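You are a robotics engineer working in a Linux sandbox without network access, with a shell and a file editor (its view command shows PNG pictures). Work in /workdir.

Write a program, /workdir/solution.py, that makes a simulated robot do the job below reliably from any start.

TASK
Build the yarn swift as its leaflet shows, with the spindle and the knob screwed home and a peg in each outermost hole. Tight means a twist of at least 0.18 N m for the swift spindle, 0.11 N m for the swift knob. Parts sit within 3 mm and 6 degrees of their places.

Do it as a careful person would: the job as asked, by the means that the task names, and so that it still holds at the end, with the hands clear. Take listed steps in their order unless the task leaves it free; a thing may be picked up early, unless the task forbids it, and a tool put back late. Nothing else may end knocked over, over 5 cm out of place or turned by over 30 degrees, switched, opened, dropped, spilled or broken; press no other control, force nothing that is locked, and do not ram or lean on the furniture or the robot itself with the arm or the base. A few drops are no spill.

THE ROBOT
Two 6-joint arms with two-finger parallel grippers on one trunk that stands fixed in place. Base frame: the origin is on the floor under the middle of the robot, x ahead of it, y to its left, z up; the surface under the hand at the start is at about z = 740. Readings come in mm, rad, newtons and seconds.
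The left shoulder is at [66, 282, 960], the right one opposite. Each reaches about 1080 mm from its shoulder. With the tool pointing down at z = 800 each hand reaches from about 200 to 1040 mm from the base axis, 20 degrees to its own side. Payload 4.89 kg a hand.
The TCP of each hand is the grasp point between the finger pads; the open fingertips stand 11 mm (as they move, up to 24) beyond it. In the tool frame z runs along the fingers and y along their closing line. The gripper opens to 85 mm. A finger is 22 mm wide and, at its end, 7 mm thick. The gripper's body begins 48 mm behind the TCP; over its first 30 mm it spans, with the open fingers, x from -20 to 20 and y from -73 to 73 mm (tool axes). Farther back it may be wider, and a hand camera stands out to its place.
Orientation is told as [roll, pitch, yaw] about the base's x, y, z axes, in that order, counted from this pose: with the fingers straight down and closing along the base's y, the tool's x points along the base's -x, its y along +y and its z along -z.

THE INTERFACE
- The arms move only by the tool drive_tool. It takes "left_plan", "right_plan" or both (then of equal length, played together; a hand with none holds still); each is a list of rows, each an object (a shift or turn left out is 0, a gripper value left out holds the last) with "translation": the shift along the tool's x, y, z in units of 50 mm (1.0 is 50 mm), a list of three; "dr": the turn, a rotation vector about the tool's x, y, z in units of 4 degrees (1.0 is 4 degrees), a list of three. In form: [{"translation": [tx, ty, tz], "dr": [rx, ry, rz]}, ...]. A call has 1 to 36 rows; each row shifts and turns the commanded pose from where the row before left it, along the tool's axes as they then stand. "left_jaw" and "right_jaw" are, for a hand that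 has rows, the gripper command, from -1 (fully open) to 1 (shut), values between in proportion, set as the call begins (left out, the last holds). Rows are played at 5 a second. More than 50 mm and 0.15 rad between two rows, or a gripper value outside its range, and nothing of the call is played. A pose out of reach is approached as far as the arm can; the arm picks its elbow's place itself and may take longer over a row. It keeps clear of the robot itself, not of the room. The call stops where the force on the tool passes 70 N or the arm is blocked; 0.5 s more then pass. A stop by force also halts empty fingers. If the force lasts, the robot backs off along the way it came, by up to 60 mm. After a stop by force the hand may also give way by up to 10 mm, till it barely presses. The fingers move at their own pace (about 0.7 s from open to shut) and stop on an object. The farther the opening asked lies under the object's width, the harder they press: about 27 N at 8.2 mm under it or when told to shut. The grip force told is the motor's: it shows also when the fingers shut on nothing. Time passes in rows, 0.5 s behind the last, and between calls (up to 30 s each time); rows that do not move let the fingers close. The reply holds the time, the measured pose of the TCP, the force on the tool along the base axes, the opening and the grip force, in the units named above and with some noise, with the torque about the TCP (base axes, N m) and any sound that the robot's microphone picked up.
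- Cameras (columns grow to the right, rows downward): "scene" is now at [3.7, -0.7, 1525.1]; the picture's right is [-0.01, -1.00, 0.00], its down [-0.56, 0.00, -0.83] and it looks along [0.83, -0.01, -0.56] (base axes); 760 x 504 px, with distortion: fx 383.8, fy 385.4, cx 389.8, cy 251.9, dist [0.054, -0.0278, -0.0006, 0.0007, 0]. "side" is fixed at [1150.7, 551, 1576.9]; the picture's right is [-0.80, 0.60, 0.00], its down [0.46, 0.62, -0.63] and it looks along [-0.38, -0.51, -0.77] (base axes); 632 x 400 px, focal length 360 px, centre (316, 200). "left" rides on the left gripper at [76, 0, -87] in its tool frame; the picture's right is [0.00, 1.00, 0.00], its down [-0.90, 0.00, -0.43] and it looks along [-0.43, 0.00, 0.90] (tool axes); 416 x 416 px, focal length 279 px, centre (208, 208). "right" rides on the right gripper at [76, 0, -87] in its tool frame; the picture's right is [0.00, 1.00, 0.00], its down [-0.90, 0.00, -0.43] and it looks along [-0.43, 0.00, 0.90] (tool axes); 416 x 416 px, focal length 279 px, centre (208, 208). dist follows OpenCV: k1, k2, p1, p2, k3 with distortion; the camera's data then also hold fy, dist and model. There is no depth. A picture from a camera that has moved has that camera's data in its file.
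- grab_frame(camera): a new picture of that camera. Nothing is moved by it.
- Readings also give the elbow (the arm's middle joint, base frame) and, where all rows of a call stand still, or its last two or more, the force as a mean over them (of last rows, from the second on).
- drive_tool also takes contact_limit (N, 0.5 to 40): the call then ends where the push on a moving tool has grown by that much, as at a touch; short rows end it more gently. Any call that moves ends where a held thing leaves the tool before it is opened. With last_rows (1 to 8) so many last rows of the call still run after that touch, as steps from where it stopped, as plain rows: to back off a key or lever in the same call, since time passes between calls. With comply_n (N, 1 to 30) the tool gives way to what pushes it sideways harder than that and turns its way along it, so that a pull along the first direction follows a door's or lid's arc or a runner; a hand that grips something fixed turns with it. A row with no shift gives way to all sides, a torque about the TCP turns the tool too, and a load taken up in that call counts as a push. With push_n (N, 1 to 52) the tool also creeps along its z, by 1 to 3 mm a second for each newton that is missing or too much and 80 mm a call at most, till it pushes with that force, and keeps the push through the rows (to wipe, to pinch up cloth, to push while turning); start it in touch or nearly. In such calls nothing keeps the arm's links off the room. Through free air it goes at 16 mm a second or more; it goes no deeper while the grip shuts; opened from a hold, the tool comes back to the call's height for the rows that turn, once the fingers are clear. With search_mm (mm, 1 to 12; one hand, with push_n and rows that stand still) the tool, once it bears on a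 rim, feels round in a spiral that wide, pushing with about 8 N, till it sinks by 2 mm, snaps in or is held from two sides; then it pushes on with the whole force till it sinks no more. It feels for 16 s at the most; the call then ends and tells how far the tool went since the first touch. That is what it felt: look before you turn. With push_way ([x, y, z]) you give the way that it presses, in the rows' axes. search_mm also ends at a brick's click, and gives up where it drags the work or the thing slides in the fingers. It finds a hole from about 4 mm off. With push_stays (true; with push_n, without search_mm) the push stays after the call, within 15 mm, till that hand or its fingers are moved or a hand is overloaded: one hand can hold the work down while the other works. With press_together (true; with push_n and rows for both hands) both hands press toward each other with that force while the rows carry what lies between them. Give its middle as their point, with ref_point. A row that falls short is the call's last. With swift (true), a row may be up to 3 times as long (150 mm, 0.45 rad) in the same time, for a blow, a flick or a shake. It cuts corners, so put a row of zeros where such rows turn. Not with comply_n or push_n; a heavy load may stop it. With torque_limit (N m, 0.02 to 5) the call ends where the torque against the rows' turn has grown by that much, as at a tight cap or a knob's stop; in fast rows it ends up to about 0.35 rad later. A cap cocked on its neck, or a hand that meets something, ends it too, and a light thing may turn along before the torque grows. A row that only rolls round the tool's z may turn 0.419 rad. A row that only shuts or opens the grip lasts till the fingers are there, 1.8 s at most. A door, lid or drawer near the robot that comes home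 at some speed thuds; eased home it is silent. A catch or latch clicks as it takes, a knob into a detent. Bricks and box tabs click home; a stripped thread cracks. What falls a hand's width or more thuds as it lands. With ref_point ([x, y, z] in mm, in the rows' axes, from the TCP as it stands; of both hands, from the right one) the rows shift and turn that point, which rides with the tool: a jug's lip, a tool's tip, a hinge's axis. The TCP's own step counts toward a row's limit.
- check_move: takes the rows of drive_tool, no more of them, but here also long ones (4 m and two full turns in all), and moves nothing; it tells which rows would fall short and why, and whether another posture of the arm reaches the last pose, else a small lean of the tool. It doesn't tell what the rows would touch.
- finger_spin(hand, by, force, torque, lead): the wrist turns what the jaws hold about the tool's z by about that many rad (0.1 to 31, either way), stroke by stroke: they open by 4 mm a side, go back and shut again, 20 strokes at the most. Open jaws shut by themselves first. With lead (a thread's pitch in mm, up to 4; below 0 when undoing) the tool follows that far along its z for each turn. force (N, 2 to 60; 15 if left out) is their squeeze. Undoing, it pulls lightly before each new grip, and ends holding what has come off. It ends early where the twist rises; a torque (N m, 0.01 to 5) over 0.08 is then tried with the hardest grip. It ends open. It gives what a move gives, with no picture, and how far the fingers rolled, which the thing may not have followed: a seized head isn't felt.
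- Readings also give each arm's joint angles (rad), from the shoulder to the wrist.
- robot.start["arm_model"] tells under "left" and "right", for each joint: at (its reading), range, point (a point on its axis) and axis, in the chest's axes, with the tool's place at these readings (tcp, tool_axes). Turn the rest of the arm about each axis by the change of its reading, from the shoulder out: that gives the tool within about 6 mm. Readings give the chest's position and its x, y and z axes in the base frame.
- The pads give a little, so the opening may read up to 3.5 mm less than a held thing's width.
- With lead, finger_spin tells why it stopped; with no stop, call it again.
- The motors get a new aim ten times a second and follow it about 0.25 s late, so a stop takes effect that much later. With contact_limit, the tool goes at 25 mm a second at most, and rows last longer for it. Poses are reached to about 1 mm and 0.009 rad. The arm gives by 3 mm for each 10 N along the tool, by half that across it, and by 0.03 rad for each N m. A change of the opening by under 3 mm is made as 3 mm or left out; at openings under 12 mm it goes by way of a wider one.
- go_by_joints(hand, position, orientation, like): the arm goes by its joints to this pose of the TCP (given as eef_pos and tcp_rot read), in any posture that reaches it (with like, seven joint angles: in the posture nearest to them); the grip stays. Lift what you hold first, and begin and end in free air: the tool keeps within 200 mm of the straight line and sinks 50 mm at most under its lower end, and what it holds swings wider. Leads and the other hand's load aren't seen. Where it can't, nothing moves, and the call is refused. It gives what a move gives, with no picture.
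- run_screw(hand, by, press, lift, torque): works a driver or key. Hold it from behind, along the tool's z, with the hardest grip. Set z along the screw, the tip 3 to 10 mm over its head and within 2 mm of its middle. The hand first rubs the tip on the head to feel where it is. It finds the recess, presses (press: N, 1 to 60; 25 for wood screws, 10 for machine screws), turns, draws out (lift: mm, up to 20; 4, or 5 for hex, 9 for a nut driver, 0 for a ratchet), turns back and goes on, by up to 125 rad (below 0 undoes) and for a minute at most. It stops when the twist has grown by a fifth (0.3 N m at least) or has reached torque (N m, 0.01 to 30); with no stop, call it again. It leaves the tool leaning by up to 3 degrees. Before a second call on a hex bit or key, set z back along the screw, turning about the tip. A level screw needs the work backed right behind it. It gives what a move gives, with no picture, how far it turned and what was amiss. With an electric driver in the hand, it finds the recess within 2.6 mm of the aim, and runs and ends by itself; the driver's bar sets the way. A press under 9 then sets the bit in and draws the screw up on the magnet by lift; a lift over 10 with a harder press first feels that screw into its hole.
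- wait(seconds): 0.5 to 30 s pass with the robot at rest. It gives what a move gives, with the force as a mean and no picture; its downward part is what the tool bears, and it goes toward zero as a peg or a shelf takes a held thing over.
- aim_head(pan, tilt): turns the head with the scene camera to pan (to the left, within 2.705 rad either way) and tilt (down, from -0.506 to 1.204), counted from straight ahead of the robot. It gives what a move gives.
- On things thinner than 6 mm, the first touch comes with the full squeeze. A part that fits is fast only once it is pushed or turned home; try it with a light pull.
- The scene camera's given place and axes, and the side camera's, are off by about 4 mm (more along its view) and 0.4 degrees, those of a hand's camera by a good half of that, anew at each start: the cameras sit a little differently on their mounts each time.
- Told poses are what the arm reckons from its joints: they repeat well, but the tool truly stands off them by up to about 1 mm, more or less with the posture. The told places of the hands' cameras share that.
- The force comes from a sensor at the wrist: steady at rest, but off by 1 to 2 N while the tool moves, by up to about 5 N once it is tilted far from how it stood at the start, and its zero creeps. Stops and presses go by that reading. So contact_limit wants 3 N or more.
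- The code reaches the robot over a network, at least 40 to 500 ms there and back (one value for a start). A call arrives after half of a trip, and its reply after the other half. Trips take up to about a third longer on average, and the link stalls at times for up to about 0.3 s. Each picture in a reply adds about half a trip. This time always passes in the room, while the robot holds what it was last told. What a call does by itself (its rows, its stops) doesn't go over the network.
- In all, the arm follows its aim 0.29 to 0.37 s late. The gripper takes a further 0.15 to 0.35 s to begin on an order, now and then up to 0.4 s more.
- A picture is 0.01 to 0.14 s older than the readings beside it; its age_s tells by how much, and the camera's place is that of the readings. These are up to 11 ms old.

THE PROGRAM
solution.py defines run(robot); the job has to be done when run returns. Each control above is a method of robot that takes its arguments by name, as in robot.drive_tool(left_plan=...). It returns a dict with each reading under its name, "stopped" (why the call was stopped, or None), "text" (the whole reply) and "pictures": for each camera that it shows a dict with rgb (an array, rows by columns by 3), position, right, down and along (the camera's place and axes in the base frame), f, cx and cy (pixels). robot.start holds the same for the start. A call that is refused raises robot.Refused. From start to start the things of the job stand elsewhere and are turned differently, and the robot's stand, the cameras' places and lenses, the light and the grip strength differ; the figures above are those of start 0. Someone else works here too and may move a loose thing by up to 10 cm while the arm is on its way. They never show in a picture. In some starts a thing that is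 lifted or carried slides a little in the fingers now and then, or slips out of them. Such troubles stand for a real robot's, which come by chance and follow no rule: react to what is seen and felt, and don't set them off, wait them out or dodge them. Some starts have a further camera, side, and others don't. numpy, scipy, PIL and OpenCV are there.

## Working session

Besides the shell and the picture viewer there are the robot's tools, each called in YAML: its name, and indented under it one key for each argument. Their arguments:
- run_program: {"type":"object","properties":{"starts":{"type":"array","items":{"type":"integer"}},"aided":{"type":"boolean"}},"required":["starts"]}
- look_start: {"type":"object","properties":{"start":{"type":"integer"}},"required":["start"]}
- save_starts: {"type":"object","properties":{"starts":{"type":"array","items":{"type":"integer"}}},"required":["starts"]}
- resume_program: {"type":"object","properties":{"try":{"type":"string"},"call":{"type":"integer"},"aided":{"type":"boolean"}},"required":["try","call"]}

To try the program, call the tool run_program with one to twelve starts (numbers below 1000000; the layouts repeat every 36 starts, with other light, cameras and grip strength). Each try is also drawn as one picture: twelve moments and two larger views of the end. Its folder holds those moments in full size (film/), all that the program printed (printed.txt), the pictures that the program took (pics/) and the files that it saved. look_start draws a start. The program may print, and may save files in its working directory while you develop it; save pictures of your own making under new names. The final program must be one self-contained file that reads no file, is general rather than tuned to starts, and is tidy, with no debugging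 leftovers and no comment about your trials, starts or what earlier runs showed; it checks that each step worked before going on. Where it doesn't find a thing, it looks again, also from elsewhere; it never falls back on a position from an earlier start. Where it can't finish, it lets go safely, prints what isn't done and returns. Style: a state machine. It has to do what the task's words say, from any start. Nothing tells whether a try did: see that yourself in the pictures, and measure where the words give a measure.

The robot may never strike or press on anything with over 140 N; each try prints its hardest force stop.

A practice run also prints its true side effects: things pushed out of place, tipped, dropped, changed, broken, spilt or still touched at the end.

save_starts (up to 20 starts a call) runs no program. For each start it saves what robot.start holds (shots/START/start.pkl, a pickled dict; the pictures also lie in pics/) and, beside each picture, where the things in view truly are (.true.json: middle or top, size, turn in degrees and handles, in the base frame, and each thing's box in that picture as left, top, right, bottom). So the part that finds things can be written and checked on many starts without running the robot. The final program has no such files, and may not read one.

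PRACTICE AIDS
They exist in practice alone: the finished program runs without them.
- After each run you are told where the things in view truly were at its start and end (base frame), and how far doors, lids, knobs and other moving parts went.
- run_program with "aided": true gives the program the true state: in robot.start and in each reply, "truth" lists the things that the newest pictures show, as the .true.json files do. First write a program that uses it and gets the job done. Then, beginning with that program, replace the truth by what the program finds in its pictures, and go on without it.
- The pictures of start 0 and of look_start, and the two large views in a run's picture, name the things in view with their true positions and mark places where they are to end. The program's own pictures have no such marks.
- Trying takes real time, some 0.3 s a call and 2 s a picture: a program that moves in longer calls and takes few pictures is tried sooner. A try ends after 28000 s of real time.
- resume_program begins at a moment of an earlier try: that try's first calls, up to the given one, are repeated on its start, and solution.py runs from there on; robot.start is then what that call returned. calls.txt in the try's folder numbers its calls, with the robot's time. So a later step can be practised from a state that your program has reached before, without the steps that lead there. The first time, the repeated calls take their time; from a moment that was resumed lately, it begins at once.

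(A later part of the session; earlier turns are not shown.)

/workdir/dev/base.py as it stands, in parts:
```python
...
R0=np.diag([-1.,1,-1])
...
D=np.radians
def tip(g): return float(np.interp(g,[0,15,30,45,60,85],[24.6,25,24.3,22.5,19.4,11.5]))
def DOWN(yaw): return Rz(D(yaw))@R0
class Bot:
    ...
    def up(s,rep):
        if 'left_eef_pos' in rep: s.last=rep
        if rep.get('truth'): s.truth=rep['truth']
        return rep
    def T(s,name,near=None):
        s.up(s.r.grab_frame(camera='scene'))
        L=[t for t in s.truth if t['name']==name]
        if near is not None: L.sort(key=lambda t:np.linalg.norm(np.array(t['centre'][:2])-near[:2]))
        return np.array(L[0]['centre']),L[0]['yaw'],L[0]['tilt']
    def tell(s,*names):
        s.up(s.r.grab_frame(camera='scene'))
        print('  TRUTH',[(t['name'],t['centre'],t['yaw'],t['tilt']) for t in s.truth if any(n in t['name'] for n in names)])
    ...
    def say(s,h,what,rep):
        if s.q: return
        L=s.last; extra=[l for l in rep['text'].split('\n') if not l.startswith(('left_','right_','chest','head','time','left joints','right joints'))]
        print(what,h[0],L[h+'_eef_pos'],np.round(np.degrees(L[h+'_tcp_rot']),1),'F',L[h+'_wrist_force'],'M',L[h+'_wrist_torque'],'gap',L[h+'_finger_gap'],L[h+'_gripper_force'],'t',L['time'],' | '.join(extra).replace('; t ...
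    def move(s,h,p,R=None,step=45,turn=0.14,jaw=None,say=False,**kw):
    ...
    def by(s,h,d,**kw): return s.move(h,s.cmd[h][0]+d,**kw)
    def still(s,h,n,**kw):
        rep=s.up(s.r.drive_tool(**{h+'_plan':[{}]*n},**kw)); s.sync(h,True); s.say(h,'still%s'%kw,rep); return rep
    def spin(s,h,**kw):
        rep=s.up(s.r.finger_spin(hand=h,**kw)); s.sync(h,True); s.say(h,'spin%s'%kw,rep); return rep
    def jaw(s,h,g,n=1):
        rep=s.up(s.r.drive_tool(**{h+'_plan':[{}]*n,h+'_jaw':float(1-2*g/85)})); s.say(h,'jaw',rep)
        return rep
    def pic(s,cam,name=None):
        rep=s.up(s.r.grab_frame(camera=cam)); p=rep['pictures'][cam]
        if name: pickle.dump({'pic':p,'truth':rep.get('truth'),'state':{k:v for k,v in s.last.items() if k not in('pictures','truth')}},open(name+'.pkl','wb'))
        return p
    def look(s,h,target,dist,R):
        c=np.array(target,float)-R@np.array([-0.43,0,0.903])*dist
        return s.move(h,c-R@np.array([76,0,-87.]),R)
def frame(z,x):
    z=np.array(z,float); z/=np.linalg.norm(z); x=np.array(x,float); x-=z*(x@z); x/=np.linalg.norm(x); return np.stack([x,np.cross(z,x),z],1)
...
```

View /workdir/view/a.png

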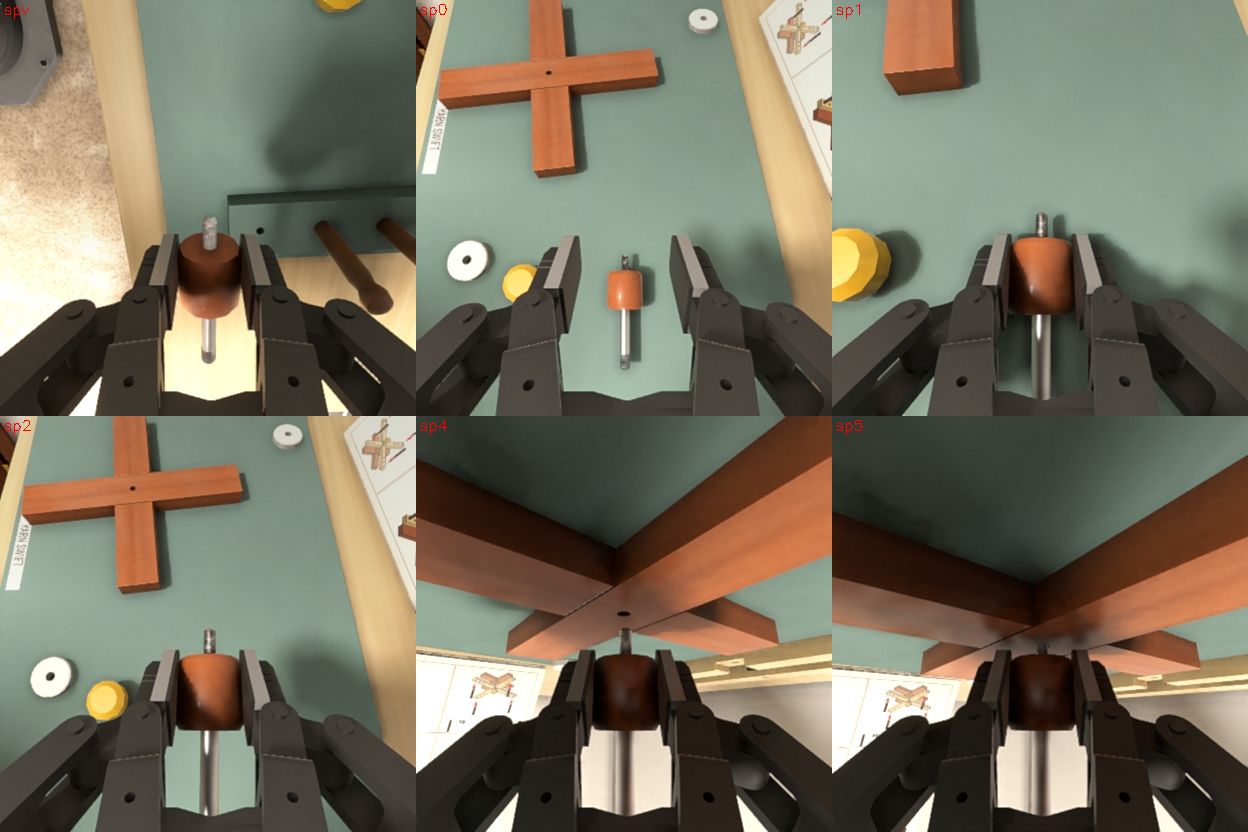

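```bash
cd /workdir
cat > dev/e6.py <<'E'
def run(robot):
    b=Bot(robot); h='right'
    b.jaw(h,45); b.tell('spindle'); b.by(h,-b.cmd[h][1][:,2]*50); b.by(h,[0,0,80])
    s,_,_=b.T('cross foot'); R=DOWN(50)
    b.move(h,[s[0],s[1],880],R); b.pic(h,'stand'); b.move(h,[s[0],s[1],783+24],R,step=8,contact_limit=5); b.jaw(h,0); b.pic(h,'g'); b.tell('spindle','cross')
    for k in range(4):
        r=b.spin(h,by=12,lead=1.0,torque=0.24); b.tell('spindle','cross')
E
cat dev/base.py dev/e6.py > solution.py
```

```text
(no output)
```

resume_program:
  try: "runs/009_start0"
  call: 49
  aided: true

```text
start 0: the program ran to its end; ended at 297 s after 19 calls; force stops 0; side effects: none; picture: runs/010_start0/film.png
truly, at the start (base frame, mm): swift foot middle [745.0, 126.0, 758.0], turned -84.0 degrees; cross foot middle [796.0, -182.0, 758.0], turned 2.0 degrees; nylon washer middle [683.0, -79.0, 753.0], turned -90.0 degrees; nylon washer middle [931.0, 219.0, 753.0], turned 18.0 degrees; swift arm middle [780.0, 327.0, 757.0], turned 2.0 degrees; swift arm middle [778.0, 402.0, 757.0], turned 2.0 degrees; yarn peg middle [749.0, -264.0, 806.0], turned -88.0 degrees; yarn peg middle [799.0, -262.0, 806.0], turned -88.0 degrees; yarn peg middle [849.0, -261.0, 806.0], turned -88.0 degrees; yarn peg middle [899.0, -259.0, 806.0], turned -88.0 degrees; swift spindle middle [657.0, -247.0, 764.0], turned -91.0 degrees; swift knob middle [739.0, -101.0, 760.0], turned -76.0 degrees; peg holder middle [799.0, -262.0, 760.0], turned -88.0 degrees; yarn swift project board middle [788.0, 72.0, 744.0], turned -88.0 degrees
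truly, at the end (base frame, mm): swift foot middle [745.0, 128.0, 758.0], turned -128.0 degrees; cross foot middle [745.0, 128.0, 758.0], turned -38.0 degrees; nylon washer middle [683.0, -79.0, 753.0], turned -90.0 degrees; nylon washer middle [931.0, 219.0, 753.0], turned 18.0 degrees; swift arm middle [780.0, 327.0, 757.0], turned 2.0 degrees; swift arm middle [778.0, 402.0, 757.0], turned 2.0 degrees; yarn peg middle [749.0, -264.0, 806.0], turned -88.0 degrees; yarn peg middle [799.0, -262.0, 806.0], turned -88.0 degrees; yarn peg middle [849.0, -261.0, 806.0], turned -88.0 degrees; yarn peg middle [899.0, -259.0, 806.0], turned -88.0 degrees; swift spindle middle [745.0, 128.0, 796.0], turned 11.0 degrees; swift knob middle [739.0, -101.0, 760.0], turned -76.0 degrees; yarn swift project board middle [788.0, 72.0, 744.0], turned -88.0 degrees; yarn swift leaflet middle [1128.0, 36.0, 873.0], turned -83.0 degrees; peg holder middle [799.0, -262.0, 760.0], turned -88.0 degrees
jaw r [737.7, 119.8, 792.2] [  0.2 -45.   44.7] F [0.3, -0.5, 2.1] M [-0.13, 0.2, 0.05] gap 44.8 0.0 t 73.5 
  TRUTH [('swift spindle', [745.0, 126.0, 802.0], -119.0, 0)]
move r [745.2, 127.1, 806.8] [ 0.1 -0.2 50.4] F [0.1, 0.0, 0.6] M [0.01, 0.0, 0.0] gap 44.8 0.1 t 82.4 
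jaw r [745.0, 127.3, 807.0] [ 0.1 -0.2 50.5] F [-0.8, 0.7, 0.6] M [0.06, 0.06, 0.02] gap 29.6 27.0 t 84.6 
  TRUTH [('cross foot', [745.0, 127.0, 758.0], 6.0, 180), ('swift spindle', [745.0, 126.0, 802.0], -119.0, 0)]
spin{'by': 12, 'lead': 1.0, 'torque': 0.24} r [745.1, 127.9, 805.4] [  0.   -0.3 -97. ] F [0.3, -0.4, -0.1] M [0.06, 0.05, 0.0] gap 44.5 0.0 t 128.0 fingers rolled: 12.008 | strokes: 5
  TRUTH [('cross foot', [745.0, 127.0, 758.0], 5.0, 180), ('swift spindle', [745.0, 127.0, 800.0], -86.0, 0)]
spin{'by': 12, 'lead': 1.0, 'torque': 0.24} r [744.9, 127.3, 804.5] [ -0.5   0.  -64.6] F [-0.1, -0.6, -0.1] M [0.09, -0.02, -0.01] gap 44.1 0.1 t 180.2 fingers rolled: 12.008 | strokes: 5
  TRUTH [('cross foot', [744.0, 127.0, 758.0], 4.0, 180), ('swift spindle', [744.0, 127.0, 798.0], -53.0, 0)]
spin{'by': 12, 'lead': 1.0, 'torque': 0.24} r [744.0, 128.2, 803.9] [ -0.7   0.4 -31.8] F [0.2, -0.5, 0.6] M [0.08, 0.04, -0.01] gap 44.1 0.0 t 232.0 fingers rolled: 12.008 | strokes: 5
  TRUTH [('cross foot', [744.0, 128.0, 758.0], -70.0, 180), ('swift spindle', [744.0, 128.0, 796.0], -18.0, 0)]
spin{'by': 12, 'lead': 1.0, 'torque': 0.24} r [745.1, 128.6, 803.3] [  -0.2   -0.1 -122.3] F [0.1, -0.1, 0.1] M [0.02, 0.03, -0.02] gap 44.1 0.0 t 296.5 fingers rolled: 10.996 | strokes: 9
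  TRUTH [('cross foot', [745.0, 128.0, 758.0], -38.0, 180), ('swift spindle', [745.0, 128.0, 796.0], 11.0, 0)]
```

```bash
cd /workdir
cat > dev/e7.py <<'E'
def run(robot):
    b=Bot(robot); h='right'
    s,_,_=b.T('cross foot')
    b.move(h,[s[0],s[1],772+24],DOWN(20),step=5); b.jaw(h,0)
    b.still(h,10,push_n=15); b.tell('spindle','cross')
    for k in range(8):
        r=b.up(robot.drive_tool(right_plan=[{'dr':[0,0,0.5]}]*3+[{}]*3,push_n=15)); b.say(h,'turn',r); b.tell('spindle','cross')
    print(r['text'])
E
cat dev/base.py dev/e7.py > solution.py
```

```text
(no output)
```

resume_program:
  try: "runs/010_start0"
  call: 65
  aided: true

```text
start 0: the program ran to its end; ended at 257 s after 21 calls; force stops 0; side effects: swift spindle is still touched; picture: runs/011_start0/film.png
truly, at the start (base frame, mm): swift foot middle [745.0, 126.0, 758.0], turned -84.0 degrees; cross foot middle [796.0, -182.0, 758.0], turned 2.0 degrees; nylon washer middle [683.0, -79.0, 753.0], turned -90.0 degrees; nylon washer middle [931.0, 219.0, 753.0], turned 18.0 degrees; swift arm middle [780.0, 327.0, 757.0], turned 2.0 degrees; swift arm middle [778.0, 402.0, 757.0], turned 2.0 degrees; yarn peg middle [749.0, -264.0, 806.0], turned -88.0 degrees; yarn peg middle [799.0, -262.0, 806.0], turned -88.0 degrees; yarn peg middle [849.0, -261.0, 806.0], turned -88.0 degrees; yarn peg middle [899.0, -259.0, 806.0], turned -88.0 degrees; swift spindle middle [657.0, -247.0, 764.0], turned -91.0 degrees; swift knob middle [739.0, -101.0, 760.0], turned -76.0 degrees; peg holder middle [799.0, -262.0, 760.0], turned -88.0 degrees; yarn swift project board middle [788.0, 72.0, 744.0], turned -88.0 degrees
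truly, at the end (base frame, mm): swift foot middle [745.0, 127.0, 758.0], turned -169.0 degrees; cross foot middle [745.0, 127.0, 758.0], turned -78.0 degrees; nylon washer middle [683.0, -79.0, 753.0], turned -90.0 degrees; nylon washer middle [931.0, 219.0, 753.0], turned 18.0 degrees; swift arm middle [780.0, 327.0, 757.0], turned 2.0 degrees; swift arm middle [778.0, 402.0, 757.0], turned 2.0 degrees; yarn peg middle [749.0, -264.0, 806.0], turned -88.0 degrees; yarn peg middle [799.0, -262.0, 806.0], turned -88.0 degrees; yarn peg middle [849.0, -261.0, 806.0], turned -88.0 degrees; yarn peg middle [899.0, -259.0, 806.0], turned -88.0 degrees; swift spindle middle [745.0, 127.0, 796.0], turned -39.0 degrees; swift knob middle [739.0, -101.0, 760.0], turned -76.0 degrees; yarn swift project board middle [788.0, 73.0, 744.0], turned -88.0 degrees; yarn swift leaflet middle [1128.0, 36.0, 873.0], turned -83.0 degrees; peg holder middle [799.0, -262.0, 760.0], turned -88.0 degrees
0, 128.0, 796.0], -22.0, 0)]
turn r [745.0, 128.0, 794.3] [ 0.  -0.4  8.1] F [-1.1, -2.3, 14.6] M [-0.09, 0.01, 0.12] gap 30.0 26.9 t 243.8 
  TRUTH [('cross foot', [744.0, 128.0, 758.0], -70.0, 180), ('swift spindle', [744.0, 128.0, 796.0], -22.0, 0)]
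turn r [745.5, 128.1, 793.4] [ 0.1 -0.5  2. ] F [-1.1, -3.4, 14.4] M [-0.02, -0.02, 0.14] gap 29.6 26.7 t 246.0 
  TRUTH [('cross foot', [744.0, 128.0, 758.0], -70.0, 180), ('swift spindle', [744.0, 128.0, 796.0], -23.0, 0)]
turn r [745.6, 128.3, 793.3] [ 0.5 -0.3 -4. ] F [1.3, 0.4, 15.2] M [-1.39, -0.43, 0.06] gap 29.6 27.2 t 248.2 
  TRUTH [('cross foot', [744.0, 128.0, 758.0], -70.0, 180), ('swift spindle', [744.0, 128.0, 797.0], -25.0, 0)]
turn r [745.9, 128.4, 793.2] [  0.1  -0.3 -10.2] F [0.5, 0.0, 9.1] M [0.66, 0.33, 0.0] gap 29.3 26.4 t 250.4 
  TRUTH [('cross foot', [744.0, 128.0, 758.0], -71.0, 180), ('swift spindle', [744.0, 128.0, 797.0], -27.0, 0)]
turn r [745.7, 127.8, 793.3] [  0.2  -0.5 -15.8] F [1.0, 1.7, 14.0] M [-1.43, -0.37, 0.21] gap 29.3 26.7 t 252.6 
  TRUTH [('cross foot', [744.0, 128.0, 758.0], -73.0, 180), ('swift spindle', [744.0, 128.0, 797.0], -30.0, 0)]
turn r [745.9, 127.8, 793.2] [  0.1  -0.3 -22. ] F [0.3, -9.8, 18.2] M [0.49, 0.2, -0.08] gap 29.3 26.7 t 254.8 
  TRUTH [('cross foot', [745.0, 128.0, 758.0], -76.0, 180), ('swift spindle', [745.0, 128.0, 796.0], -35.0, 0)]
turn r [745.8, 127.4, 793.2] [  0.2  -0.5 -27.8] F [2.7, 2.9, 10.8] M [-0.95, -0.24, 0.33] gap 29.3 26.4 t 257.0 
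  TRUTH [('cross foot', [745.0, 127.0, 758.0], -78.0, 180), ('swift spindle', [745.0, 127.0, 797.0], -39.0, 0)]
time: 257.0
left_eef_pos: [637.2, 311.4, 1051.7]
left_tcp_rot: [0.0, -0.002, -0.002]
left_wrist_force: [-0.4, 0.7, 0.3]
left_mean force: [-0.47, 0.58, 0.37]
left_wrist_torque: [-0.09, -0.05, 0.0]
left_finger_gap: 85.1
left_gripper_force: 0.2
left_joint angles: [-0.044, 0.211, 0.0, 1.573, 1.784, 1.571, -0.045]
left_elbow: [148.9, 417.0, 1376.0]
right_eef_pos: [745.8, 127.4, 793.2]
right_tcp_rot: [0.003, -0.009, -0.485]
right_wrist_force: [2.7, 2.9, 10.8]
right_mean force: [1.68, -3.05, 15.4]
right_wrist_torque: [-0.95, -0.24, 0.33]
right_finger_gap: 29.3
right_gripper_force: 26.4
right_joint angles: [0.522, 1.147, 0.0, 0.684, 1.838, 1.576, 1.007]
right_elbow: [392.1, -221.1, 1135.0]
right joints allow a turn about the tool's z of: [1.92, -4.014]
chest position: [-0.2, -0.1, 960.0]
chest axes: [[1.0, 0.0, 0.0003], [0.0, 1.0, 0.0001], [-0.0003, -0.0001, 1.0]]
head pan, tilt: [-0.009, 0.59]
```

```bash
cd /workdir; r=$(ls -d runs/* | tail -1); head -6 $r/printed.txt
```

```text
jaw r [744.4, 127.9, 796.2] [-0.1  0.1 19.9] F [0.5, 0.8, 1.0] M [-0.11, -0.02, 0.05] gap 29.6 26.5 t 236.6 
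still{'push_n': 15} r [744.4, 127.9, 796.2] [-0.1  0.  19.9] F [-2.8, -2.8, 14.6] M [-0.02, 0.07, 0.03] gap 29.6 27.4 t 239.4 
  TRUTH [('cross foot', [744.0, 127.0, 758.0], -70.0, 180), ('swift spindle', [744.0, 127.0, 796.0], -18.0, 0)]
turn r [744.6, 128.0, 795.6] [-0.2 -0.3 14.1] F [0.0, -2.0, 14.4] M [-0.05, 0.13, 0.19] gap 29.6 27.1 t 241.6 
  TRUTH [('cross foot', [744.0, 128.0, 758.0], -70.0, 180), ('swift spindle', [744.0, 128.0, 796.0], -22.0, 0)]
turn r [745.0, 128.0, 794.3] [ 0.  -0.4  8.1] F [-1.1, -2.3, 14.6] M [-0.09, 0.01, 0.12] gap 30.0 26.9 t 243.8 
```

```bash
cd /workdir
cat > dev/e7.py <<'E'
def run(robot):
    b=Bot(robot); h='right'
    s,y,_=b.T('swift foot'); u=-np.array([np.cos(D(y)),np.sin(D(y)),0])
    R=frame(-u-Z,[-1,0,0]); tp=np.array([s[0],s[1],767])+u*105
    p=tp+Z*5-R[:,2]*24.6
    b.move('left',p+u*60+Z*90,R,jaw=0,say=True); b.move('left',p+Z*10,R,step=20,say=True); b.move('left',p-Z*8,step=2,contact_limit=4)
    b.still('left',8,push_n=15,push_way=list(map(float,R.T@-Z)),push_stays=True); b.tell('spindle','cross')
    b.move(h,[s[0],s[1],775+24],step=5)
    r=b.spin(h,by=20,lead=1.0,torque=0.24); b.tell('spindle','cross'); b.say('left','',r); print(r.keys())
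    b.pic('left','hold')
    r=b.spin(h,by=3,lead=1.0,torque=0.30); b.tell('spindle','cross')
    r=b.spin(h,by=3,lead=1.0,torque=0.40); b.tell('spindle','cross')
E
cat dev/base.py dev/e7.py > solution.py
```

```text
(no output)
```

resume_program:
  try: "runs/010_start0"
  call: 63
  aided: true

```text
start 0: the program ran to its end; ended at 289 s after 14 calls; force stops 0; side effects: swift base is still touched; picture: runs/012_start0/film.png
truly, at the start (base frame, mm): swift foot middle [745.0, 126.0, 758.0], turned -84.0 degrees; cross foot middle [796.0, -182.0, 758.0], turned 2.0 degrees; nylon washer middle [683.0, -79.0, 753.0], turned -90.0 degrees; nylon washer middle [931.0, 219.0, 753.0], turned 18.0 degrees; swift arm middle [780.0, 327.0, 757.0], turned 2.0 degrees; swift arm middle [778.0, 402.0, 757.0], turned 2.0 degrees; yarn peg middle [749.0, -264.0, 806.0], turned -88.0 degrees; yarn peg middle [799.0, -262.0, 806.0], turned -88.0 degrees; yarn peg middle [849.0, -261.0, 806.0], turned -88.0 degrees; yarn peg middle [899.0, -259.0, 806.0], turned -88.0 degrees; swift spindle middle [657.0, -247.0, 764.0], turned -91.0 degrees; swift knob middle [739.0, -101.0, 760.0], turned -76.0 degrees; peg holder middle [799.0, -262.0, 760.0], turned -88.0 degrees; yarn swift project board middle [788.0, 72.0, 744.0], turned -88.0 degrees
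truly, at the end (base frame, mm): swift foot middle [742.0, 127.0, 758.0], turned -88.0 degrees; cross foot middle [743.0, 127.0, 758.0], turned 3.0 degrees; nylon washer middle [684.0, -79.0, 753.0], turned -90.0 degrees; nylon washer middle [931.0, 219.0, 753.0], turned 18.0 degrees; swift arm middle [781.0, 327.0, 757.0], turned 2.0 degrees; swift arm middle [779.0, 402.0, 757.0], turned 2.0 degrees; yarn peg middle [749.0, -264.0, 806.0], turned -88.0 degrees; yarn peg middle [799.0, -262.0, 806.0], turned -88.0 degrees; yarn peg middle [849.0, -261.0, 806.0], turned -88.0 degrees; yarn peg middle [899.0, -259.0, 806.0], turned -88.0 degrees; swift spindle middle [742.0, 127.0, 797.0], turned 43.0 degrees; swift knob middle [739.0, -101.0, 760.0], turned -77.0 degrees; yarn swift project board middle [789.0, 73.0, 744.0], turned -88.0 degrees; yarn swift leaflet middle [1128.0, 36.0, 873.0], turned -83.0 degrees; peg holder middle [799.0, -262.0, 760.0], turned -88.0 degrees
move l [734.4, 309.9, 879.6] [-45.1  -1.4   1.4] F [-1.3, -1.0, -0.8] M [0.08, -0.15, 0.11] gap 0.0 22.0 t 183.1 
move l [737.6, 249.2, 800.0] [-45.1  -1.4   1.4] F [-1.0, -1.3, -1.0] M [0.08, -0.12, 0.1] gap 0.0 22.1 t 185.1 
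move l [737.0, 249.3, 787.8] [-45.1  -1.4   1.4] F [-1.2, -2.0, -0.2] M [0.14, -0.18, 0.14] gap 0.0 21.4 t 187.4 stopped in row 9 (left hand): TOUCH
still{'push_n': 15, 'push_way': [0.02618591541303739, 0.706621750184624, 0.7071067811865475], 'push_stays': True} l [737.1, 249.5, 787.6] [-45.5  -1.3   1.4] F [-5.2, -2.3, 14.2] M [0.03, 0.03, 0.1] gap 0.0 21.4 t 189.8 
  TRUTH [('cross foot', [744.0, 127.0, 758.0], 4.0, 180), ('swift spindle', [744.0, 127.0, 798.0], -53.0, 0)]
spin{'by': 20, 'lead': 1.0, 'torque': 0.24} r [744.4, 127.6, 800.0] [ 0.   0.8 30.7] F [0.0, -0.2, 0.2] M [0.03, 0.01, -0.02] gap 44.1 0.0 t 249.0 fingers rolled: 10.489 | strokes: 6 | stopped: the twist at the wrist rose to the torque asked for
  TRUTH [('cross foot', [743.0, 127.0, 758.0], 3.0, 180), ('swift spindle', [743.0, 127.0, 797.0], 46.0, 0)]
 l [737.6, 249.7, 787.7] [-45.5  -1.3   1.4] F [-5.0, -1.9, 14.1] M [-0.01, 0.02, 0.11] gap 0.0 21.5 t 249.0 fingers rolled: 10.489 | strokes: 6 | stopped: the twist at the wrist rose to the torque asked for
dict_keys(['stopped', 'text', 'time', 'left_eef_pos', 'left_tcp_rot', 'left_wrist_force', 'left_mean force', 'left_still pressing with', 'left_wrist_torque', 'left_finger_gap', 'left_gripper_force', 'left_joint angles', 'left_elbow', 'right_eef_pos', 'right_tcp_rot', 'right_wrist_force', 'right_mean force', 'right_wrist_torque', 'right_finger_gap', 'right_gripper_force', 'right_joint angles', 'right_elbow', 'chest position', 'chest axes', 'head pan, tilt', 'fingers rolled', 'strokes', 'truth', 'pictures'])
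spin{'by': 3, 'lead': 1.0, 'torque': 0.3} r [743.8, 127.5, 799.9] [ 0.   0.8 28.4] F [0.1, -0.1, 0.0] M [0.02, 0.01, -0.01] gap 43.1 0.0 t 262.4 fingers rolled: 0.0 | strokes: 2 | stopped: the twist at the wrist rose to the torque asked for
  TRUTH [('cross foot', [743.0, 127.0, 758.0], 3.0, 180), ('swift spindle', [743.0, 127.0, 797.0], 45.0, 0)]
spin{'by': 3, 'lead': 1.0, 'torque': 0.4} r [741.5, 127.5, 800.8] [-0.1  0.3 -5.9] F [0.3, -0.2, 0.9] M [0.04, 0.04, -0.01] gap 43.1 0.0 t 288.6 fingers rolled: 2.618 | strokes: 4 | stopped: the twist at the wrist rose to the torque asked for
  TRUTH [('cross foot', [743.0, 127.0, 758.0], 3.0, 180), ('swift spindle', [742.0, 127.0, 797.0], 43.0, 0)]
```

```bash
cd /workdir
cat > dev/e8.py <<'E'
def run(robot):
    b=Bot(robot); h='right'
    b.by('left',[0,30,30],step=10); b.by('left',[0,60,150]); b.by(h,[0,0,110])
    s,fy,_=b.T('swift foot')
    def put(h,name,near,w,zb,seat,yaw,depth,th,pickyaw=None,lim=5):
        c,y,_=b.T(name,np.array(near)); y=y if pickyaw is None else pickyaw
        z=749+th-depth+tip(w)
        b.move(h,[c[0],c[1],900],DOWN(y),jaw=w+14); b.move(h,[c[0],c[1],z],step=15); b.jaw(h,0); b.by(h,[0,0,130])
        s,_,_=b.T('swift spindle'); off=z-749
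        b.move(h,[s[0],s[1],900],DOWN(yaw)); b.move(h,[s[0],s[1],848+off])
        c,_,_=b.T(name,s); b.by(h,[s[0]-c[0],s[1]-c[1],0]); b.pic(h,name.split()[-1]+str(seat)+str(depth))
        print(name,'seat tcp z',seat+off,'top contact',841+off)
        b.by(h,[0,0,seat-848-2],step=2,contact_limit=lim); b.tell(name,'spindle')
    put(h,'nylon washer',[683,-79],36,0,797,10,6.5,8)
    b.jaw(h,50); b.by(h,[0,0,110]); b.move(h,[650,-250,950])
    h='left'
    put(h,'swift arm',[780,327],30,0,805,fy,12,16)
    b.jaw(h,44); b.by(h,[0,0,110]); b.pic(h,'lower')
    put(h,'swift arm',[778,402],30,0,805,fy+90,5,16)
    b.jaw(h,44); b.by(h,[0,0,110]); b.pic(h,'upper'); b.tell('arm')
E
cat dev/base.py dev/e8.py > solution.py
```

```text
(no output)
```

resume_program:
  try: "runs/012_start0"
  call: 71
  aided: true

```text
start 0: the program ran to its end; ended at 328 s after 53 calls; force stops 0; side effects: none; picture: runs/013_start0/film.png
truly, at the start (base frame, mm): swift foot middle [745.0, 126.0, 758.0], turned -84.0 degrees; cross foot middle [796.0, -182.0, 758.0], turned 2.0 degrees; nylon washer middle [683.0, -79.0, 753.0], turned -90.0 degrees; nylon washer middle [931.0, 219.0, 753.0], turned 18.0 degrees; swift arm middle [780.0, 327.0, 757.0], turned 2.0 degrees; swift arm middle [778.0, 402.0, 757.0], turned 2.0 degrees; yarn peg middle [749.0, -264.0, 806.0], turned -88.0 degrees; yarn peg middle [799.0, -262.0, 806.0], turned -88.0 degrees; yarn peg middle [849.0, -261.0, 806.0], turned -88.0 degrees; yarn peg middle [899.0, -259.0, 806.0], turned -88.0 degrees; swift spindle middle [657.0, -247.0, 764.0], turned -91.0 degrees; swift knob middle [739.0, -101.0, 760.0], turned -76.0 degrees; peg holder middle [799.0, -262.0, 760.0], turned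 -88.0 degrees; yarn swift project board middle [788.0, 72.0, 744.0], turned -88.0 degrees
truly, at the end (base frame, mm): swift foot middle [743.0, 127.0, 758.0], turned -88.0 degrees; cross foot middle [743.0, 127.0, 758.0], turned 3.0 degrees; nylon washer middle [743.0, 127.0, 801.0], turned 1.0 degrees; nylon washer middle [931.0, 219.0, 753.0], turned 18.0 degrees; swift arm middle [767.0, 197.0, 775.0], turned -63.0 degrees; swift arm middle [743.0, 127.0, 813.0], turned 2.0 degrees; yarn peg middle [749.0, -264.0, 806.0], turned -88.0 degrees; yarn peg middle [799.0, -262.0, 806.0], turned -88.0 degrees; yarn peg middle [849.0, -261.0, 806.0], turned -88.0 degrees; yarn peg middle [899.0, -259.0, 806.0], turned -88.0 degrees; swift spindle middle [743.0, 127.0, 796.0], turned 46.0 degrees; swift knob middle [739.0, -101.0, 760.0], turned -76.0 degrees; yarn swift project board middle [789.0, 73.0, 744.0], turned -88.0 degrees; peg holder middle [799.0, -262.0, 760.0], turned -88.0 degrees; yarn swift leaflet middle [1128.0, 36.0, 873.0], turned -83.0 degrees
move l [736.8, 278.5, 811.1] [-45.   -1.3   1.4] F [-1.1, -2.1, -1.1] M [0.17, -0.15, 0.08] gap 0.0 21.5 t 250.8 
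jaw r [683.0, -78.6, 774.2] [ -0.1  -0.1 -89.9] F [-0.7, -0.4, 4.2] M [0.01, 0.01, 0.0] gap 35.9 26.8 t 263.0 
nylon washer seat tcp z 822.08 top contact 866.08
move r [742.4, 127.2, 821.7] [-0.2 -0.1 10.1] F [0.5, -0.2, 1.8] M [0.03, 0.08, 0.0] gap 35.1 24.9 t 276.8 stopped in row 27 (right hand): TOUCH
  TRUTH [('nylon washer', [742.0, 127.0, 801.0], -1.0, 0), ('nylon washer', [931.0, 219.0, 753.0], 18.0, 0), ('swift spindle', [743.0, 127.0, 796.0], 46.0, 0)]
jaw r [742.4, 127.1, 821.7] [-0.2 -0.1 10.1] F [0.4, 0.0, 0.8] M [0.0, 0.07, 0.0] gap 50.4 0.1 t 278.4 
jaw l [780.5, 326.8, 777.1] [0.2 0.  1.8] F [-0.6, 0.2, 0.6] M [0.0, -0.15, 0.04] gap 30.0 26.9 t 289.4 
move l [749.2, 164.8, 900.7] [  0.3   0.3 -70.9] F [-0.2, 0.6, 0.7] M [-0.09, 0.01, 0.0] gap 0.0 19.0 t 293.6 heard: thud | stopped in row 10 (left hand): the held thing left the tool; the commanded pose is now the measured one
swift arm seat tcp z 833.3 top contact 869.3
move l [719.1, 57.0, 830.3] [  0.2   0.2 -70.8] F [-0.2, -0.1, 0.3] M [0.02, -0.01, 0.02] gap 0.0 19.6 t 301.9 
  TRUTH [('swift arm', [767.0, 197.0, 775.0], -63.0, 0), ('swift arm', [778.0, 402.0, 757.0], 2.0, 180), ('swift spindle', [743.0, 127.0, 796.0], 46.0, 0)]
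jaw l [719.2, 57.0, 830.4] [  0.2   0.2 -70.8] F [-0.2, -0.1, 0.3] M [0.03, -0.01, 0.03] gap 44.1 0.1 t 303.9 
jaw l [778.3, 402.7, 783.6] [-0.1  0.   2. ] F [-0.3, 0.4, 0.4] M [-0.09, -0.12, -0.02] gap 30.0 26.8 t 312.4 
swift arm seat tcp z 840.3 top contact 876.3
move l [742.5, 126.1, 839.6] [-0.1  0.   2. ] F [0.0, 0.0, 0.8] M [-0.01, 0.01, 0.02] gap 30.0 26.8 t 324.2 stopped in row 23 (left hand): TOUCH
  TRUTH [('swift arm', [767.0, 197.0, 775.0], -63.0, 0), ('swift arm', [743.0, 127.0, 813.0], 2.0, 180), ('swift spindle', [743.0, 127.0, 796.0], 46.0, 0)]
jaw l [742.5, 126.1, 839.7] [-0.1  0.   2. ] F [-0.2, -0.3, 0.4] M [0.02, -0.01, 0.03] gap 43.5 0.0 t 325.8 
  TRUTH [('swift arm', [767.0, 197.0, 775.0], -63.0, 0), ('swift arm', [743.0, 127.0, 813.0], 2.0, 180)]
```

```bash
cd /workdir
python3 - <<'E'
s=open('/workdir/dev/e8.py').read()
s=s.replace("    b.by('left',[0,30,30],step=10); b.by('left',[0,60,150]); b.by(h,[0,0,110])\n","")
s=s[:s.index("    put(h,'nylon washer'")]
s=s.replace("b.by(h,[0,0,130])","b.by(h,[0,0,105])").replace("b.move(h,[s[0],s[1],900],DOWN(yaw)); b.move(h,[s[0],s[1],848+off])","b.move(h,[s[0],s[1],853+off],DOWN(yaw)); b.move(h,[s[0],s[1],848+off])")
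s+='''
    h='left'
    put(h,'swift arm',[780,327],30,0,805,fy,12,16)
    b.jaw(h,44); b.by(h,[0,0,110]); b.pic(h,'lower'); _,ay,_=b.T('swift arm',s)
    put(h,'swift arm',[778,402],30,0,805,ay+90+1.5,5,16)
    b.jaw(h,44); b.by(h,[0,0,110]); b.pic(h,'upper'); b.tell('arm')
'''
open('/workdir/dev/e8.py','w').write(s)
E
cat dev/base.py dev/e8.py > solution.py; awk '$2>277 && $2<286' runs/013_start0/calls.txt
```

```text
89 278.4 s drive_tool
90 279.8 s drive_tool
91 283.2 s drive_tool
92 283.4 s grab_frame
93 285.4 s drive_tool
```

resume_program:
  try: "runs/013_start0"
  call: 91
  aided: true

```text
start 0: the program ran to its end; ended at 328 s after 35 calls; force stops 0; side effects: none; picture: runs/014_start0/film.png
truly, at the start (base frame, mm): swift foot middle [745.0, 126.0, 758.0], turned -84.0 degrees; cross foot middle [796.0, -182.0, 758.0], turned 2.0 degrees; nylon washer middle [683.0, -79.0, 753.0], turned -90.0 degrees; nylon washer middle [931.0, 219.0, 753.0], turned 18.0 degrees; swift arm middle [780.0, 327.0, 757.0], turned 2.0 degrees; swift arm middle [778.0, 402.0, 757.0], turned 2.0 degrees; yarn peg middle [749.0, -264.0, 806.0], turned -88.0 degrees; yarn peg middle [799.0, -262.0, 806.0], turned -88.0 degrees; yarn peg middle [849.0, -261.0, 806.0], turned -88.0 degrees; yarn peg middle [899.0, -259.0, 806.0], turned -88.0 degrees; swift spindle middle [657.0, -247.0, 764.0], turned -91.0 degrees; swift knob middle [739.0, -101.0, 760.0], turned -76.0 degrees; peg holder middle [799.0, -262.0, 760.0], turned -88.0 degrees; yarn swift project board middle [788.0, 72.0, 744.0], turned -88.0 degrees
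truly, at the end (base frame, mm): swift foot middle [743.0, 127.0, 758.0], turned -88.0 degrees; cross foot middle [743.0, 127.0, 758.0], turned 3.0 degrees; nylon washer middle [743.0, 127.0, 801.0], turned 11.0 degrees; nylon washer middle [931.0, 219.0, 753.0], turned 18.0 degrees; swift arm middle [804.0, 203.0, 771.0], turned -70.0 degrees; swift arm middle [743.0, 127.0, 813.0], turned 22.0 degrees; yarn peg middle [749.0, -264.0, 806.0], turned -88.0 degrees; yarn peg middle [799.0, -262.0, 806.0], turned -88.0 degrees; yarn peg middle [849.0, -261.0, 806.0], turned -88.0 degrees; yarn peg middle [899.0, -259.0, 806.0], turned -88.0 degrees; swift spindle middle [743.0, 127.0, 796.0], turned 46.0 degrees; swift knob middle [739.0, -101.0, 760.0], turned -76.0 degrees; yarn swift project board middle [789.0, 73.0, 744.0], turned -88.0 degrees; peg holder middle [799.0, -262.0, 760.0], turned -88.0 degrees; yarn swift leaflet middle [1128.0, 36.0, 873.0], turned -83.0 degrees
jaw l [781.1, 326.3, 777.8] [ 0.  -0.3  2.1] F [-0.8, 0.4, 1.0] M [0.0, 0.0, -0.03] gap 30.0 26.4 t 289.6 
move l [747.6, 152.0, 881.6] [  0.    0.3 -76.5] F [-0.4, 0.8, 0.3] M [-0.12, -0.03, 0.01] gap 0.0 22.3 t 293.9 stopped in row 11 (left hand): the held thing left the tool; the commanded pose is now the measured one
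swift arm seat tcp z 833.3 top contact 869.3
move l [682.1, 50.9, 830.6] [  0.    0.2 -76.4] F [-0.6, 0.1, 0.8] M [-0.01, -0.07, 0.02] gap 0.0 21.6 t 302.1 
  TRUTH [('swift arm', [804.0, 203.0, 771.0], -70.0, 175), ('swift arm', [778.0, 402.0, 757.0], 2.0, 180), ('swift spindle', [743.0, 127.0, 796.0], 46.0, 0)]
jaw l [682.1, 50.9, 830.8] [  0.    0.2 -76.4] F [-0.5, 0.1, 0.9] M [-0.01, -0.06, 0.01] gap 44.1 0.1 t 304.1 
jaw l [777.3, 402.7, 783.7] [-0.1 -0.3  1.9] F [-1.0, -0.2, 0.2] M [-0.05, -0.11, -0.02] gap 30.0 26.9 t 312.7 
swift arm seat tcp z 840.3 top contact 876.3
move l [742.2, 126.1, 839.9] [ 0.1  0.  21.5] F [-0.1, 0.4, 0.5] M [-0.06, -0.03, 0.02] gap 30.0 26.7 t 324.7 stopped in row 23 (left hand): TOUCH
  TRUTH [('swift arm', [804.0, 203.0, 771.0], -70.0, 175), ('swift arm', [743.0, 127.0, 813.0], 21.0, 180), ('swift spindle', [743.0, 127.0, 796.0], 46.0, 0)]
jaw l [742.2, 126.0, 839.9] [ 0.1  0.  21.5] F [0.1, 0.3, 0.1] M [-0.03, 0.03, 0.01] gap 43.5 0.1 t 326.5 
  TRUTH [('swift arm', [804.0, 203.0, 771.0], -70.0, 175), ('swift arm', [743.0, 127.0, 813.0], 22.0, 180)]
```

```bash
cd /workdir
cat > dev/e9.py <<'E'
def run(robot):
    b=Bot(robot); h='left'
    def put(h,name,near,w,seat,yaw,depth,th,lim=5):
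        c,y,_=b.T(name,np.array(near))
        z=749+th-depth+tip(w)
        b.move(h,[c[0],c[1],900],DOWN(yaw),jaw=w+14); b.move(h,[c[0],c[1],z],step=15); b.jaw(h,0); b.by(h,[0,0,105])
        s,_,_=b.T('swift spindle'); off=z-749
        b.move(h,[s[0],s[1],853+off],DOWN(yaw)); b.move(h,[s[0],s[1],848+off])
        c,_,_=b.T(name,s); b.by(h,[s[0]-c[0],s[1]-c[1],0]); b.pic(h,name.split()[-1])
        b.by(h,[0,0,seat-848-2],step=2,contact_limit=lim); b.tell(name,'spindle')
    put(h,'nylon washer',[931,219],36,821,0,6,8); b.jaw(h,50); b.by(h,[0,0,70])
    put(h,'swift knob',[739,-101],32,829,0,18,22)
    s,y,_=b.T('swift foot'); u=np.array([np.cos(D(y)),np.sin(D(y)),0])
    R=frame(-u-Z,[-1,0,0]); tp=np.array([s[0],s[1],767])+u*105
    p=tp+Z*5-R[:,2]*24.6; g='right'
    b.move(g,p+u*60+Z*90,R,jaw=0); b.move(g,p+Z*10,R,step=20); b.move(g,p-Z*8,step=2,contact_limit=4)
    b.still(g,8,push_n=15,push_way=list(map(float,R.T@-Z)),push_stays=True)
    for k in range(4):
        r=b.spin(h,by=15,lead=1.25,torque=0.16); b.tell('knob','spindle','cross','arm')
        if r['stopped']: break
E
cat dev/base.py dev/e9.py > solution.py; tail -1 runs/014_start0/calls.txt
```

```text
126 328.2 s grab_frame
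```

resume_program:
  try: "runs/014_start0"
  call: 124
  aided: true

```text
start 0: the program ran to its end; ended at 542 s after 39 calls; force stops 0; side effects: swift base is still touched; picture: runs/015_start0/film.png
truly, at the start (base frame, mm): swift foot middle [745.0, 126.0, 758.0], turned -84.0 degrees; cross foot middle [796.0, -182.0, 758.0], turned 2.0 degrees; nylon washer middle [683.0, -79.0, 753.0], turned -90.0 degrees; nylon washer middle [931.0, 219.0, 753.0], turned 18.0 degrees; swift arm middle [780.0, 327.0, 757.0], turned 2.0 degrees; swift arm middle [778.0, 402.0, 757.0], turned 2.0 degrees; yarn peg middle [749.0, -264.0, 806.0], turned -88.0 degrees; yarn peg middle [799.0, -262.0, 806.0], turned -88.0 degrees; yarn peg middle [849.0, -261.0, 806.0], turned -88.0 degrees; yarn peg middle [899.0, -259.0, 806.0], turned -88.0 degrees; swift spindle middle [657.0, -247.0, 764.0], turned -91.0 degrees; swift knob middle [739.0, -101.0, 760.0], turned -76.0 degrees; peg holder middle [799.0, -262.0, 760.0], turned -88.0 degrees; yarn swift project board middle [788.0, 72.0, 744.0], turned -88.0 degrees
truly, at the end (base frame, mm): swift foot middle [745.0, 127.0, 758.0], turned -88.0 degrees; cross foot middle [745.0, 128.0, 758.0], turned 3.0 degrees; nylon washer middle [745.0, 127.0, 801.0], turned 8.0 degrees; nylon washer middle [745.0, 127.0, 809.0], turned 11.0 degrees; swift arm middle [660.0, 41.0, 770.0], turned -88.0 degrees; swift arm middle [779.0, 402.0, 757.0], turned 2.0 degrees; yarn peg middle [750.0, -264.0, 806.0], turned -88.0 degrees; yarn peg middle [800.0, -262.0, 806.0], turned -88.0 degrees; yarn peg middle [850.0, -261.0, 806.0], turned -88.0 degrees; yarn peg middle [900.0, -259.0, 806.0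], turned -88.0 degrees; swift spindle middle [745.0, 127.0, 797.0], turned 43.0 degrees; swift knob middle [745.0, 127.0, 841.0], turned -71.0 degrees; yarn swift project board middle [789.0, 73.0, 744.0], turned -88.0 degrees; peg holder middle [800.0, -262.0, 760.0], turned -88.0 degrees; yarn swift leaflet middle [1128.0, 36.0, 873.0], turned -83.0 degrees
335.0 
move l [744.8, 126.7, 845.0] [-0.1 -0.2  0.1] F [-0.1, 0.4, 0.7] M [-0.06, 0.01, 0.02] gap 35.1 26.7 t 344.6 
  TRUTH [('nylon washer', [744.0, 128.0, 801.0], 10.0, 0), ('nylon washer', [744.0, 127.0, 823.0], 18.0, 0), ('swift spindle', [744.0, 127.0, 796.0], 46.0, 0)]
jaw l [744.8, 126.7, 845.1] [-0.1 -0.2  0.1] F [0.0, 0.2, 0.5] M [-0.04, 0.01, 0.02] gap 50.0 0.1 t 346.2 
jaw l [740.4, -101.4, 777.3] [-0.1 -0.2  0.1] F [-0.7, -0.3, 0.4] M [0.04, -0.08, 0.01] gap 30.8 26.4 t 353.8 
move l [745.7, 126.5, 865.6] [-0.2 -0.2  0.1] F [-0.4, 0.4, 1.2] M [-0.02, -0.06, 0.02] gap 30.8 26.6 t 362.1 stopped in row 8 (left hand): TOUCH
  TRUTH [('swift spindle', [744.0, 127.0, 796.0], 46.0, 0), ('swift knob', [744.0, 127.0, 848.0], -76.0, 0)]
move r [747.6, 4.5, 788.1] [45.   1.2  0.9] F [0.5, -0.6, 4.5] M [-0.27, 0.08, 0.03] gap 0.0 22.2 t 368.8 stopped in row 9 (right hand): TOUCH
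still{'push_n': 15, 'push_way': [-0.017455064118045475, -0.7068913075831637, 0.7071067811865475], 'push_stays': True} r [747.4, 4.3, 787.7] [45.5  0.8  0.9] F [-3.4, -1.6, 16.0] M [-0.15, 0.02, 0.0] gap 0.0 21.7 t 371.2 
spin{'by': 15, 'lead': 1.25, 'torque': 0.16} l [743.9, 126.5, 863.6] [  -0.5   -0.2 -139.7] F [-0.3, -0.1, 0.6] M [0.01, -0.03, -0.02] gap 46.7 0.0 t 426.7 fingers rolled: 14.992 | strokes: 6
  TRUTH [('cross foot', [744.0, 127.0, 758.0], 3.0, 180), ('swift arm', [660.0, 41.0, 770.0], -88.0, 4), ('swift arm', [779.0, 402.0, 757.0], 2.0, 180), ('swift spindle', [744.0, 127.0, 797.0], 46.0, 0), ('swift knob', [744.0, 127.0, 846.0], 146.0, 0)]
spin{'by': 15, 'lead': 1.25, 'torque': 0.16} l [744.2, 127.2, 862.5] [  0.    0.9 -99.1] F [-0.4, 0.2, -0.2] M [-0.03, -0.04, -0.01] gap 46.0 0.1 t 492.7 fingers rolled: 14.992 | strokes: 6
  TRUTH [('cross foot', [745.0, 127.0, 758.0], 3.0, 180), ('swift arm', [660.0, 41.0, 770.0], -88.0, 4), ('swift arm', [779.0, 402.0, 757.0], 2.0, 180), ('swift spindle', [745.0, 127.0, 797.0], 46.0, 0), ('swift knob', [745.0, 127.0, 843.0], 8.0, 0)]
spin{'by': 15, 'lead': 1.25, 'torque': 0.16} l [744.8, 126.3, 863.0] [ 1.4  0.3 -5.6] F [-0.4, 0.1, 0.5] M [-0.02, -0.05, 0.01] gap 46.4 0.0 t 541.5 fingers rolled: 7.348 | strokes: 5 | stopped: the twist at the wrist rose to the torque asked for
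  TRUTH [('cross foot', [745.0, 128.0, 758.0], 3.0, 180), ('swift arm', [660.0, 41.0, 770.0], -88.0, 4), ('swift arm', [779.0, 402.0, 757.0], 2.0, 180), ('swift spindle', [745.0, 127.0, 797.0], 43.0, 0), ('swift knob', [745.0, 127.0, 841.0], -71.0, 0)]
```

```bash
cd /workdir; r=$(ls -d runs/* | tail -1); head -9 $r/printed.txt; tail -2 $r/calls.txt
```

```text
jaw l [931.9, 218.9, 775.2] [-0.1 -0.2  0.1] F [-0.5, 0.3, 1.2] M [-0.03, -0.05, 0.03] gap 35.1 27.5 t 335.0 
move l [744.8, 126.7, 845.0] [-0.1 -0.2  0.1] F [-0.1, 0.4, 0.7] M [-0.06, 0.01, 0.02] gap 35.1 26.7 t 344.6 
  TRUTH [('nylon washer', [744.0, 128.0, 801.0], 10.0, 0), ('nylon washer', [744.0, 127.0, 823.0], 18.0, 0), ('swift spindle', [744.0, 127.0, 796.0], 46.0, 0)]
jaw l [744.8, 126.7, 845.1] [-0.1 -0.2  0.1] F [0.0, 0.2, 0.5] M [-0.04, 0.01, 0.02] gap 50.0 0.1 t 346.2 
jaw l [740.4, -101.4, 777.3] [-0.1 -0.2  0.1] F [-0.7, -0.3, 0.4] M [0.04, -0.08, 0.01] gap 30.8 26.4 t 353.8 
move l [745.7, 126.5, 865.6] [-0.2 -0.2  0.1] F [-0.4, 0.4, 1.2] M [-0.02, -0.06, 0.02] gap 30.8 26.6 t 362.1 stopped in row 8 (left hand): TOUCH
  TRUTH [('swift spindle', [744.0, 127.0, 796.0], 46.0, 0), ('swift knob', [744.0, 127.0, 848.0], -76.0, 0)]
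move r [747.6, 4.5, 788.1] [45.   1.2  0.9] F [0.5, -0.6, 4.5] M [-0.27, 0.08, 0.03] gap 0.0 22.2 t 368.8 stopped in row 9 (right hand): TOUCH
still{'push_n': 15, 'push_way': [-0.017455064118045475, -0.7068913075831637, 0.7071067811865475], 'push_stays': True} r [747.4, 4.3, 787.7] [45.5  0.8  0.9] F [-3.4, -1.6, 16.0] M [-0.15, 0.02, 0.0] gap 0.0 21.7 t 371.2 
162 541.5 s finger_spin
163 541.7 s grab_frame
```

```bash
cd /workdir
cat > dev/e10.py <<'E'
def run(robot):
    b=Bot(robot); h='right'; g='left'
    c,_,_=b.T('yarn peg',np.array([749,-264]))
    R=DOWN(90)
    b.look(h,c,150,frame([0,-0.5,-1],[0,1,0])); b.pic(h,'pegside')
    b.move(h,[c[0],c[1],930],R,jaw=26); b.pic(h,'pegtop'); b.move(h,[c[0],c[1],835],step=10,contact_limit=5); b.jaw(h,0); b.pic(h,'peggrip')
    for k in range(3): b.by(h,[0,0,3],say=True)
    b.by(h,[0,0,40],say=True); b.pic(h,'pegheld'); b.tell('holder')
    b.move(h,[740,0,870],say=True)
    b.look(g,[740,0,840],150,frame([0,-0.8,-1],[0,1,-1])); b.pic(g,'pegside2')
    b.move(g,[700,300,950],R0)
    hp=c+[-50,-1.7,0]
    b.move(h,[hp[0],hp[1],870])
    for dx,dy in [(0,0),(1,0),(0,1.5),(-2,0),(0,-2.5)]:
        b.move(h,[hp[0]+dx,hp[1]+dy,853]); print(dx,dy); b.by(h,[0,0,-22],step=2,contact_limit=5); b.by(h,[0,0,20])
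    b.move(h,[hp[0],hp[1],853]); b.by(h,[0,0,-22],step=2,contact_limit=15); b.jaw(h,26); b.by(h,[0,0,90]); b.tell('peg')
    k,_,_=b.T('swift knob')
    b.look(h,k,120,frame([0,0.8,-1],[0,-1,-1])); b.pic(h,'knobside')
    k,_,_=b.T('nylon washer',np.array([683,-79]))
    b.look(h,k,120,frame([0,0.8,-1],[0,-1,-1])); b.pic(h,'washside')
E
cat dev/base.py dev/e10.py > solution.py
```

```text
(no output)
```

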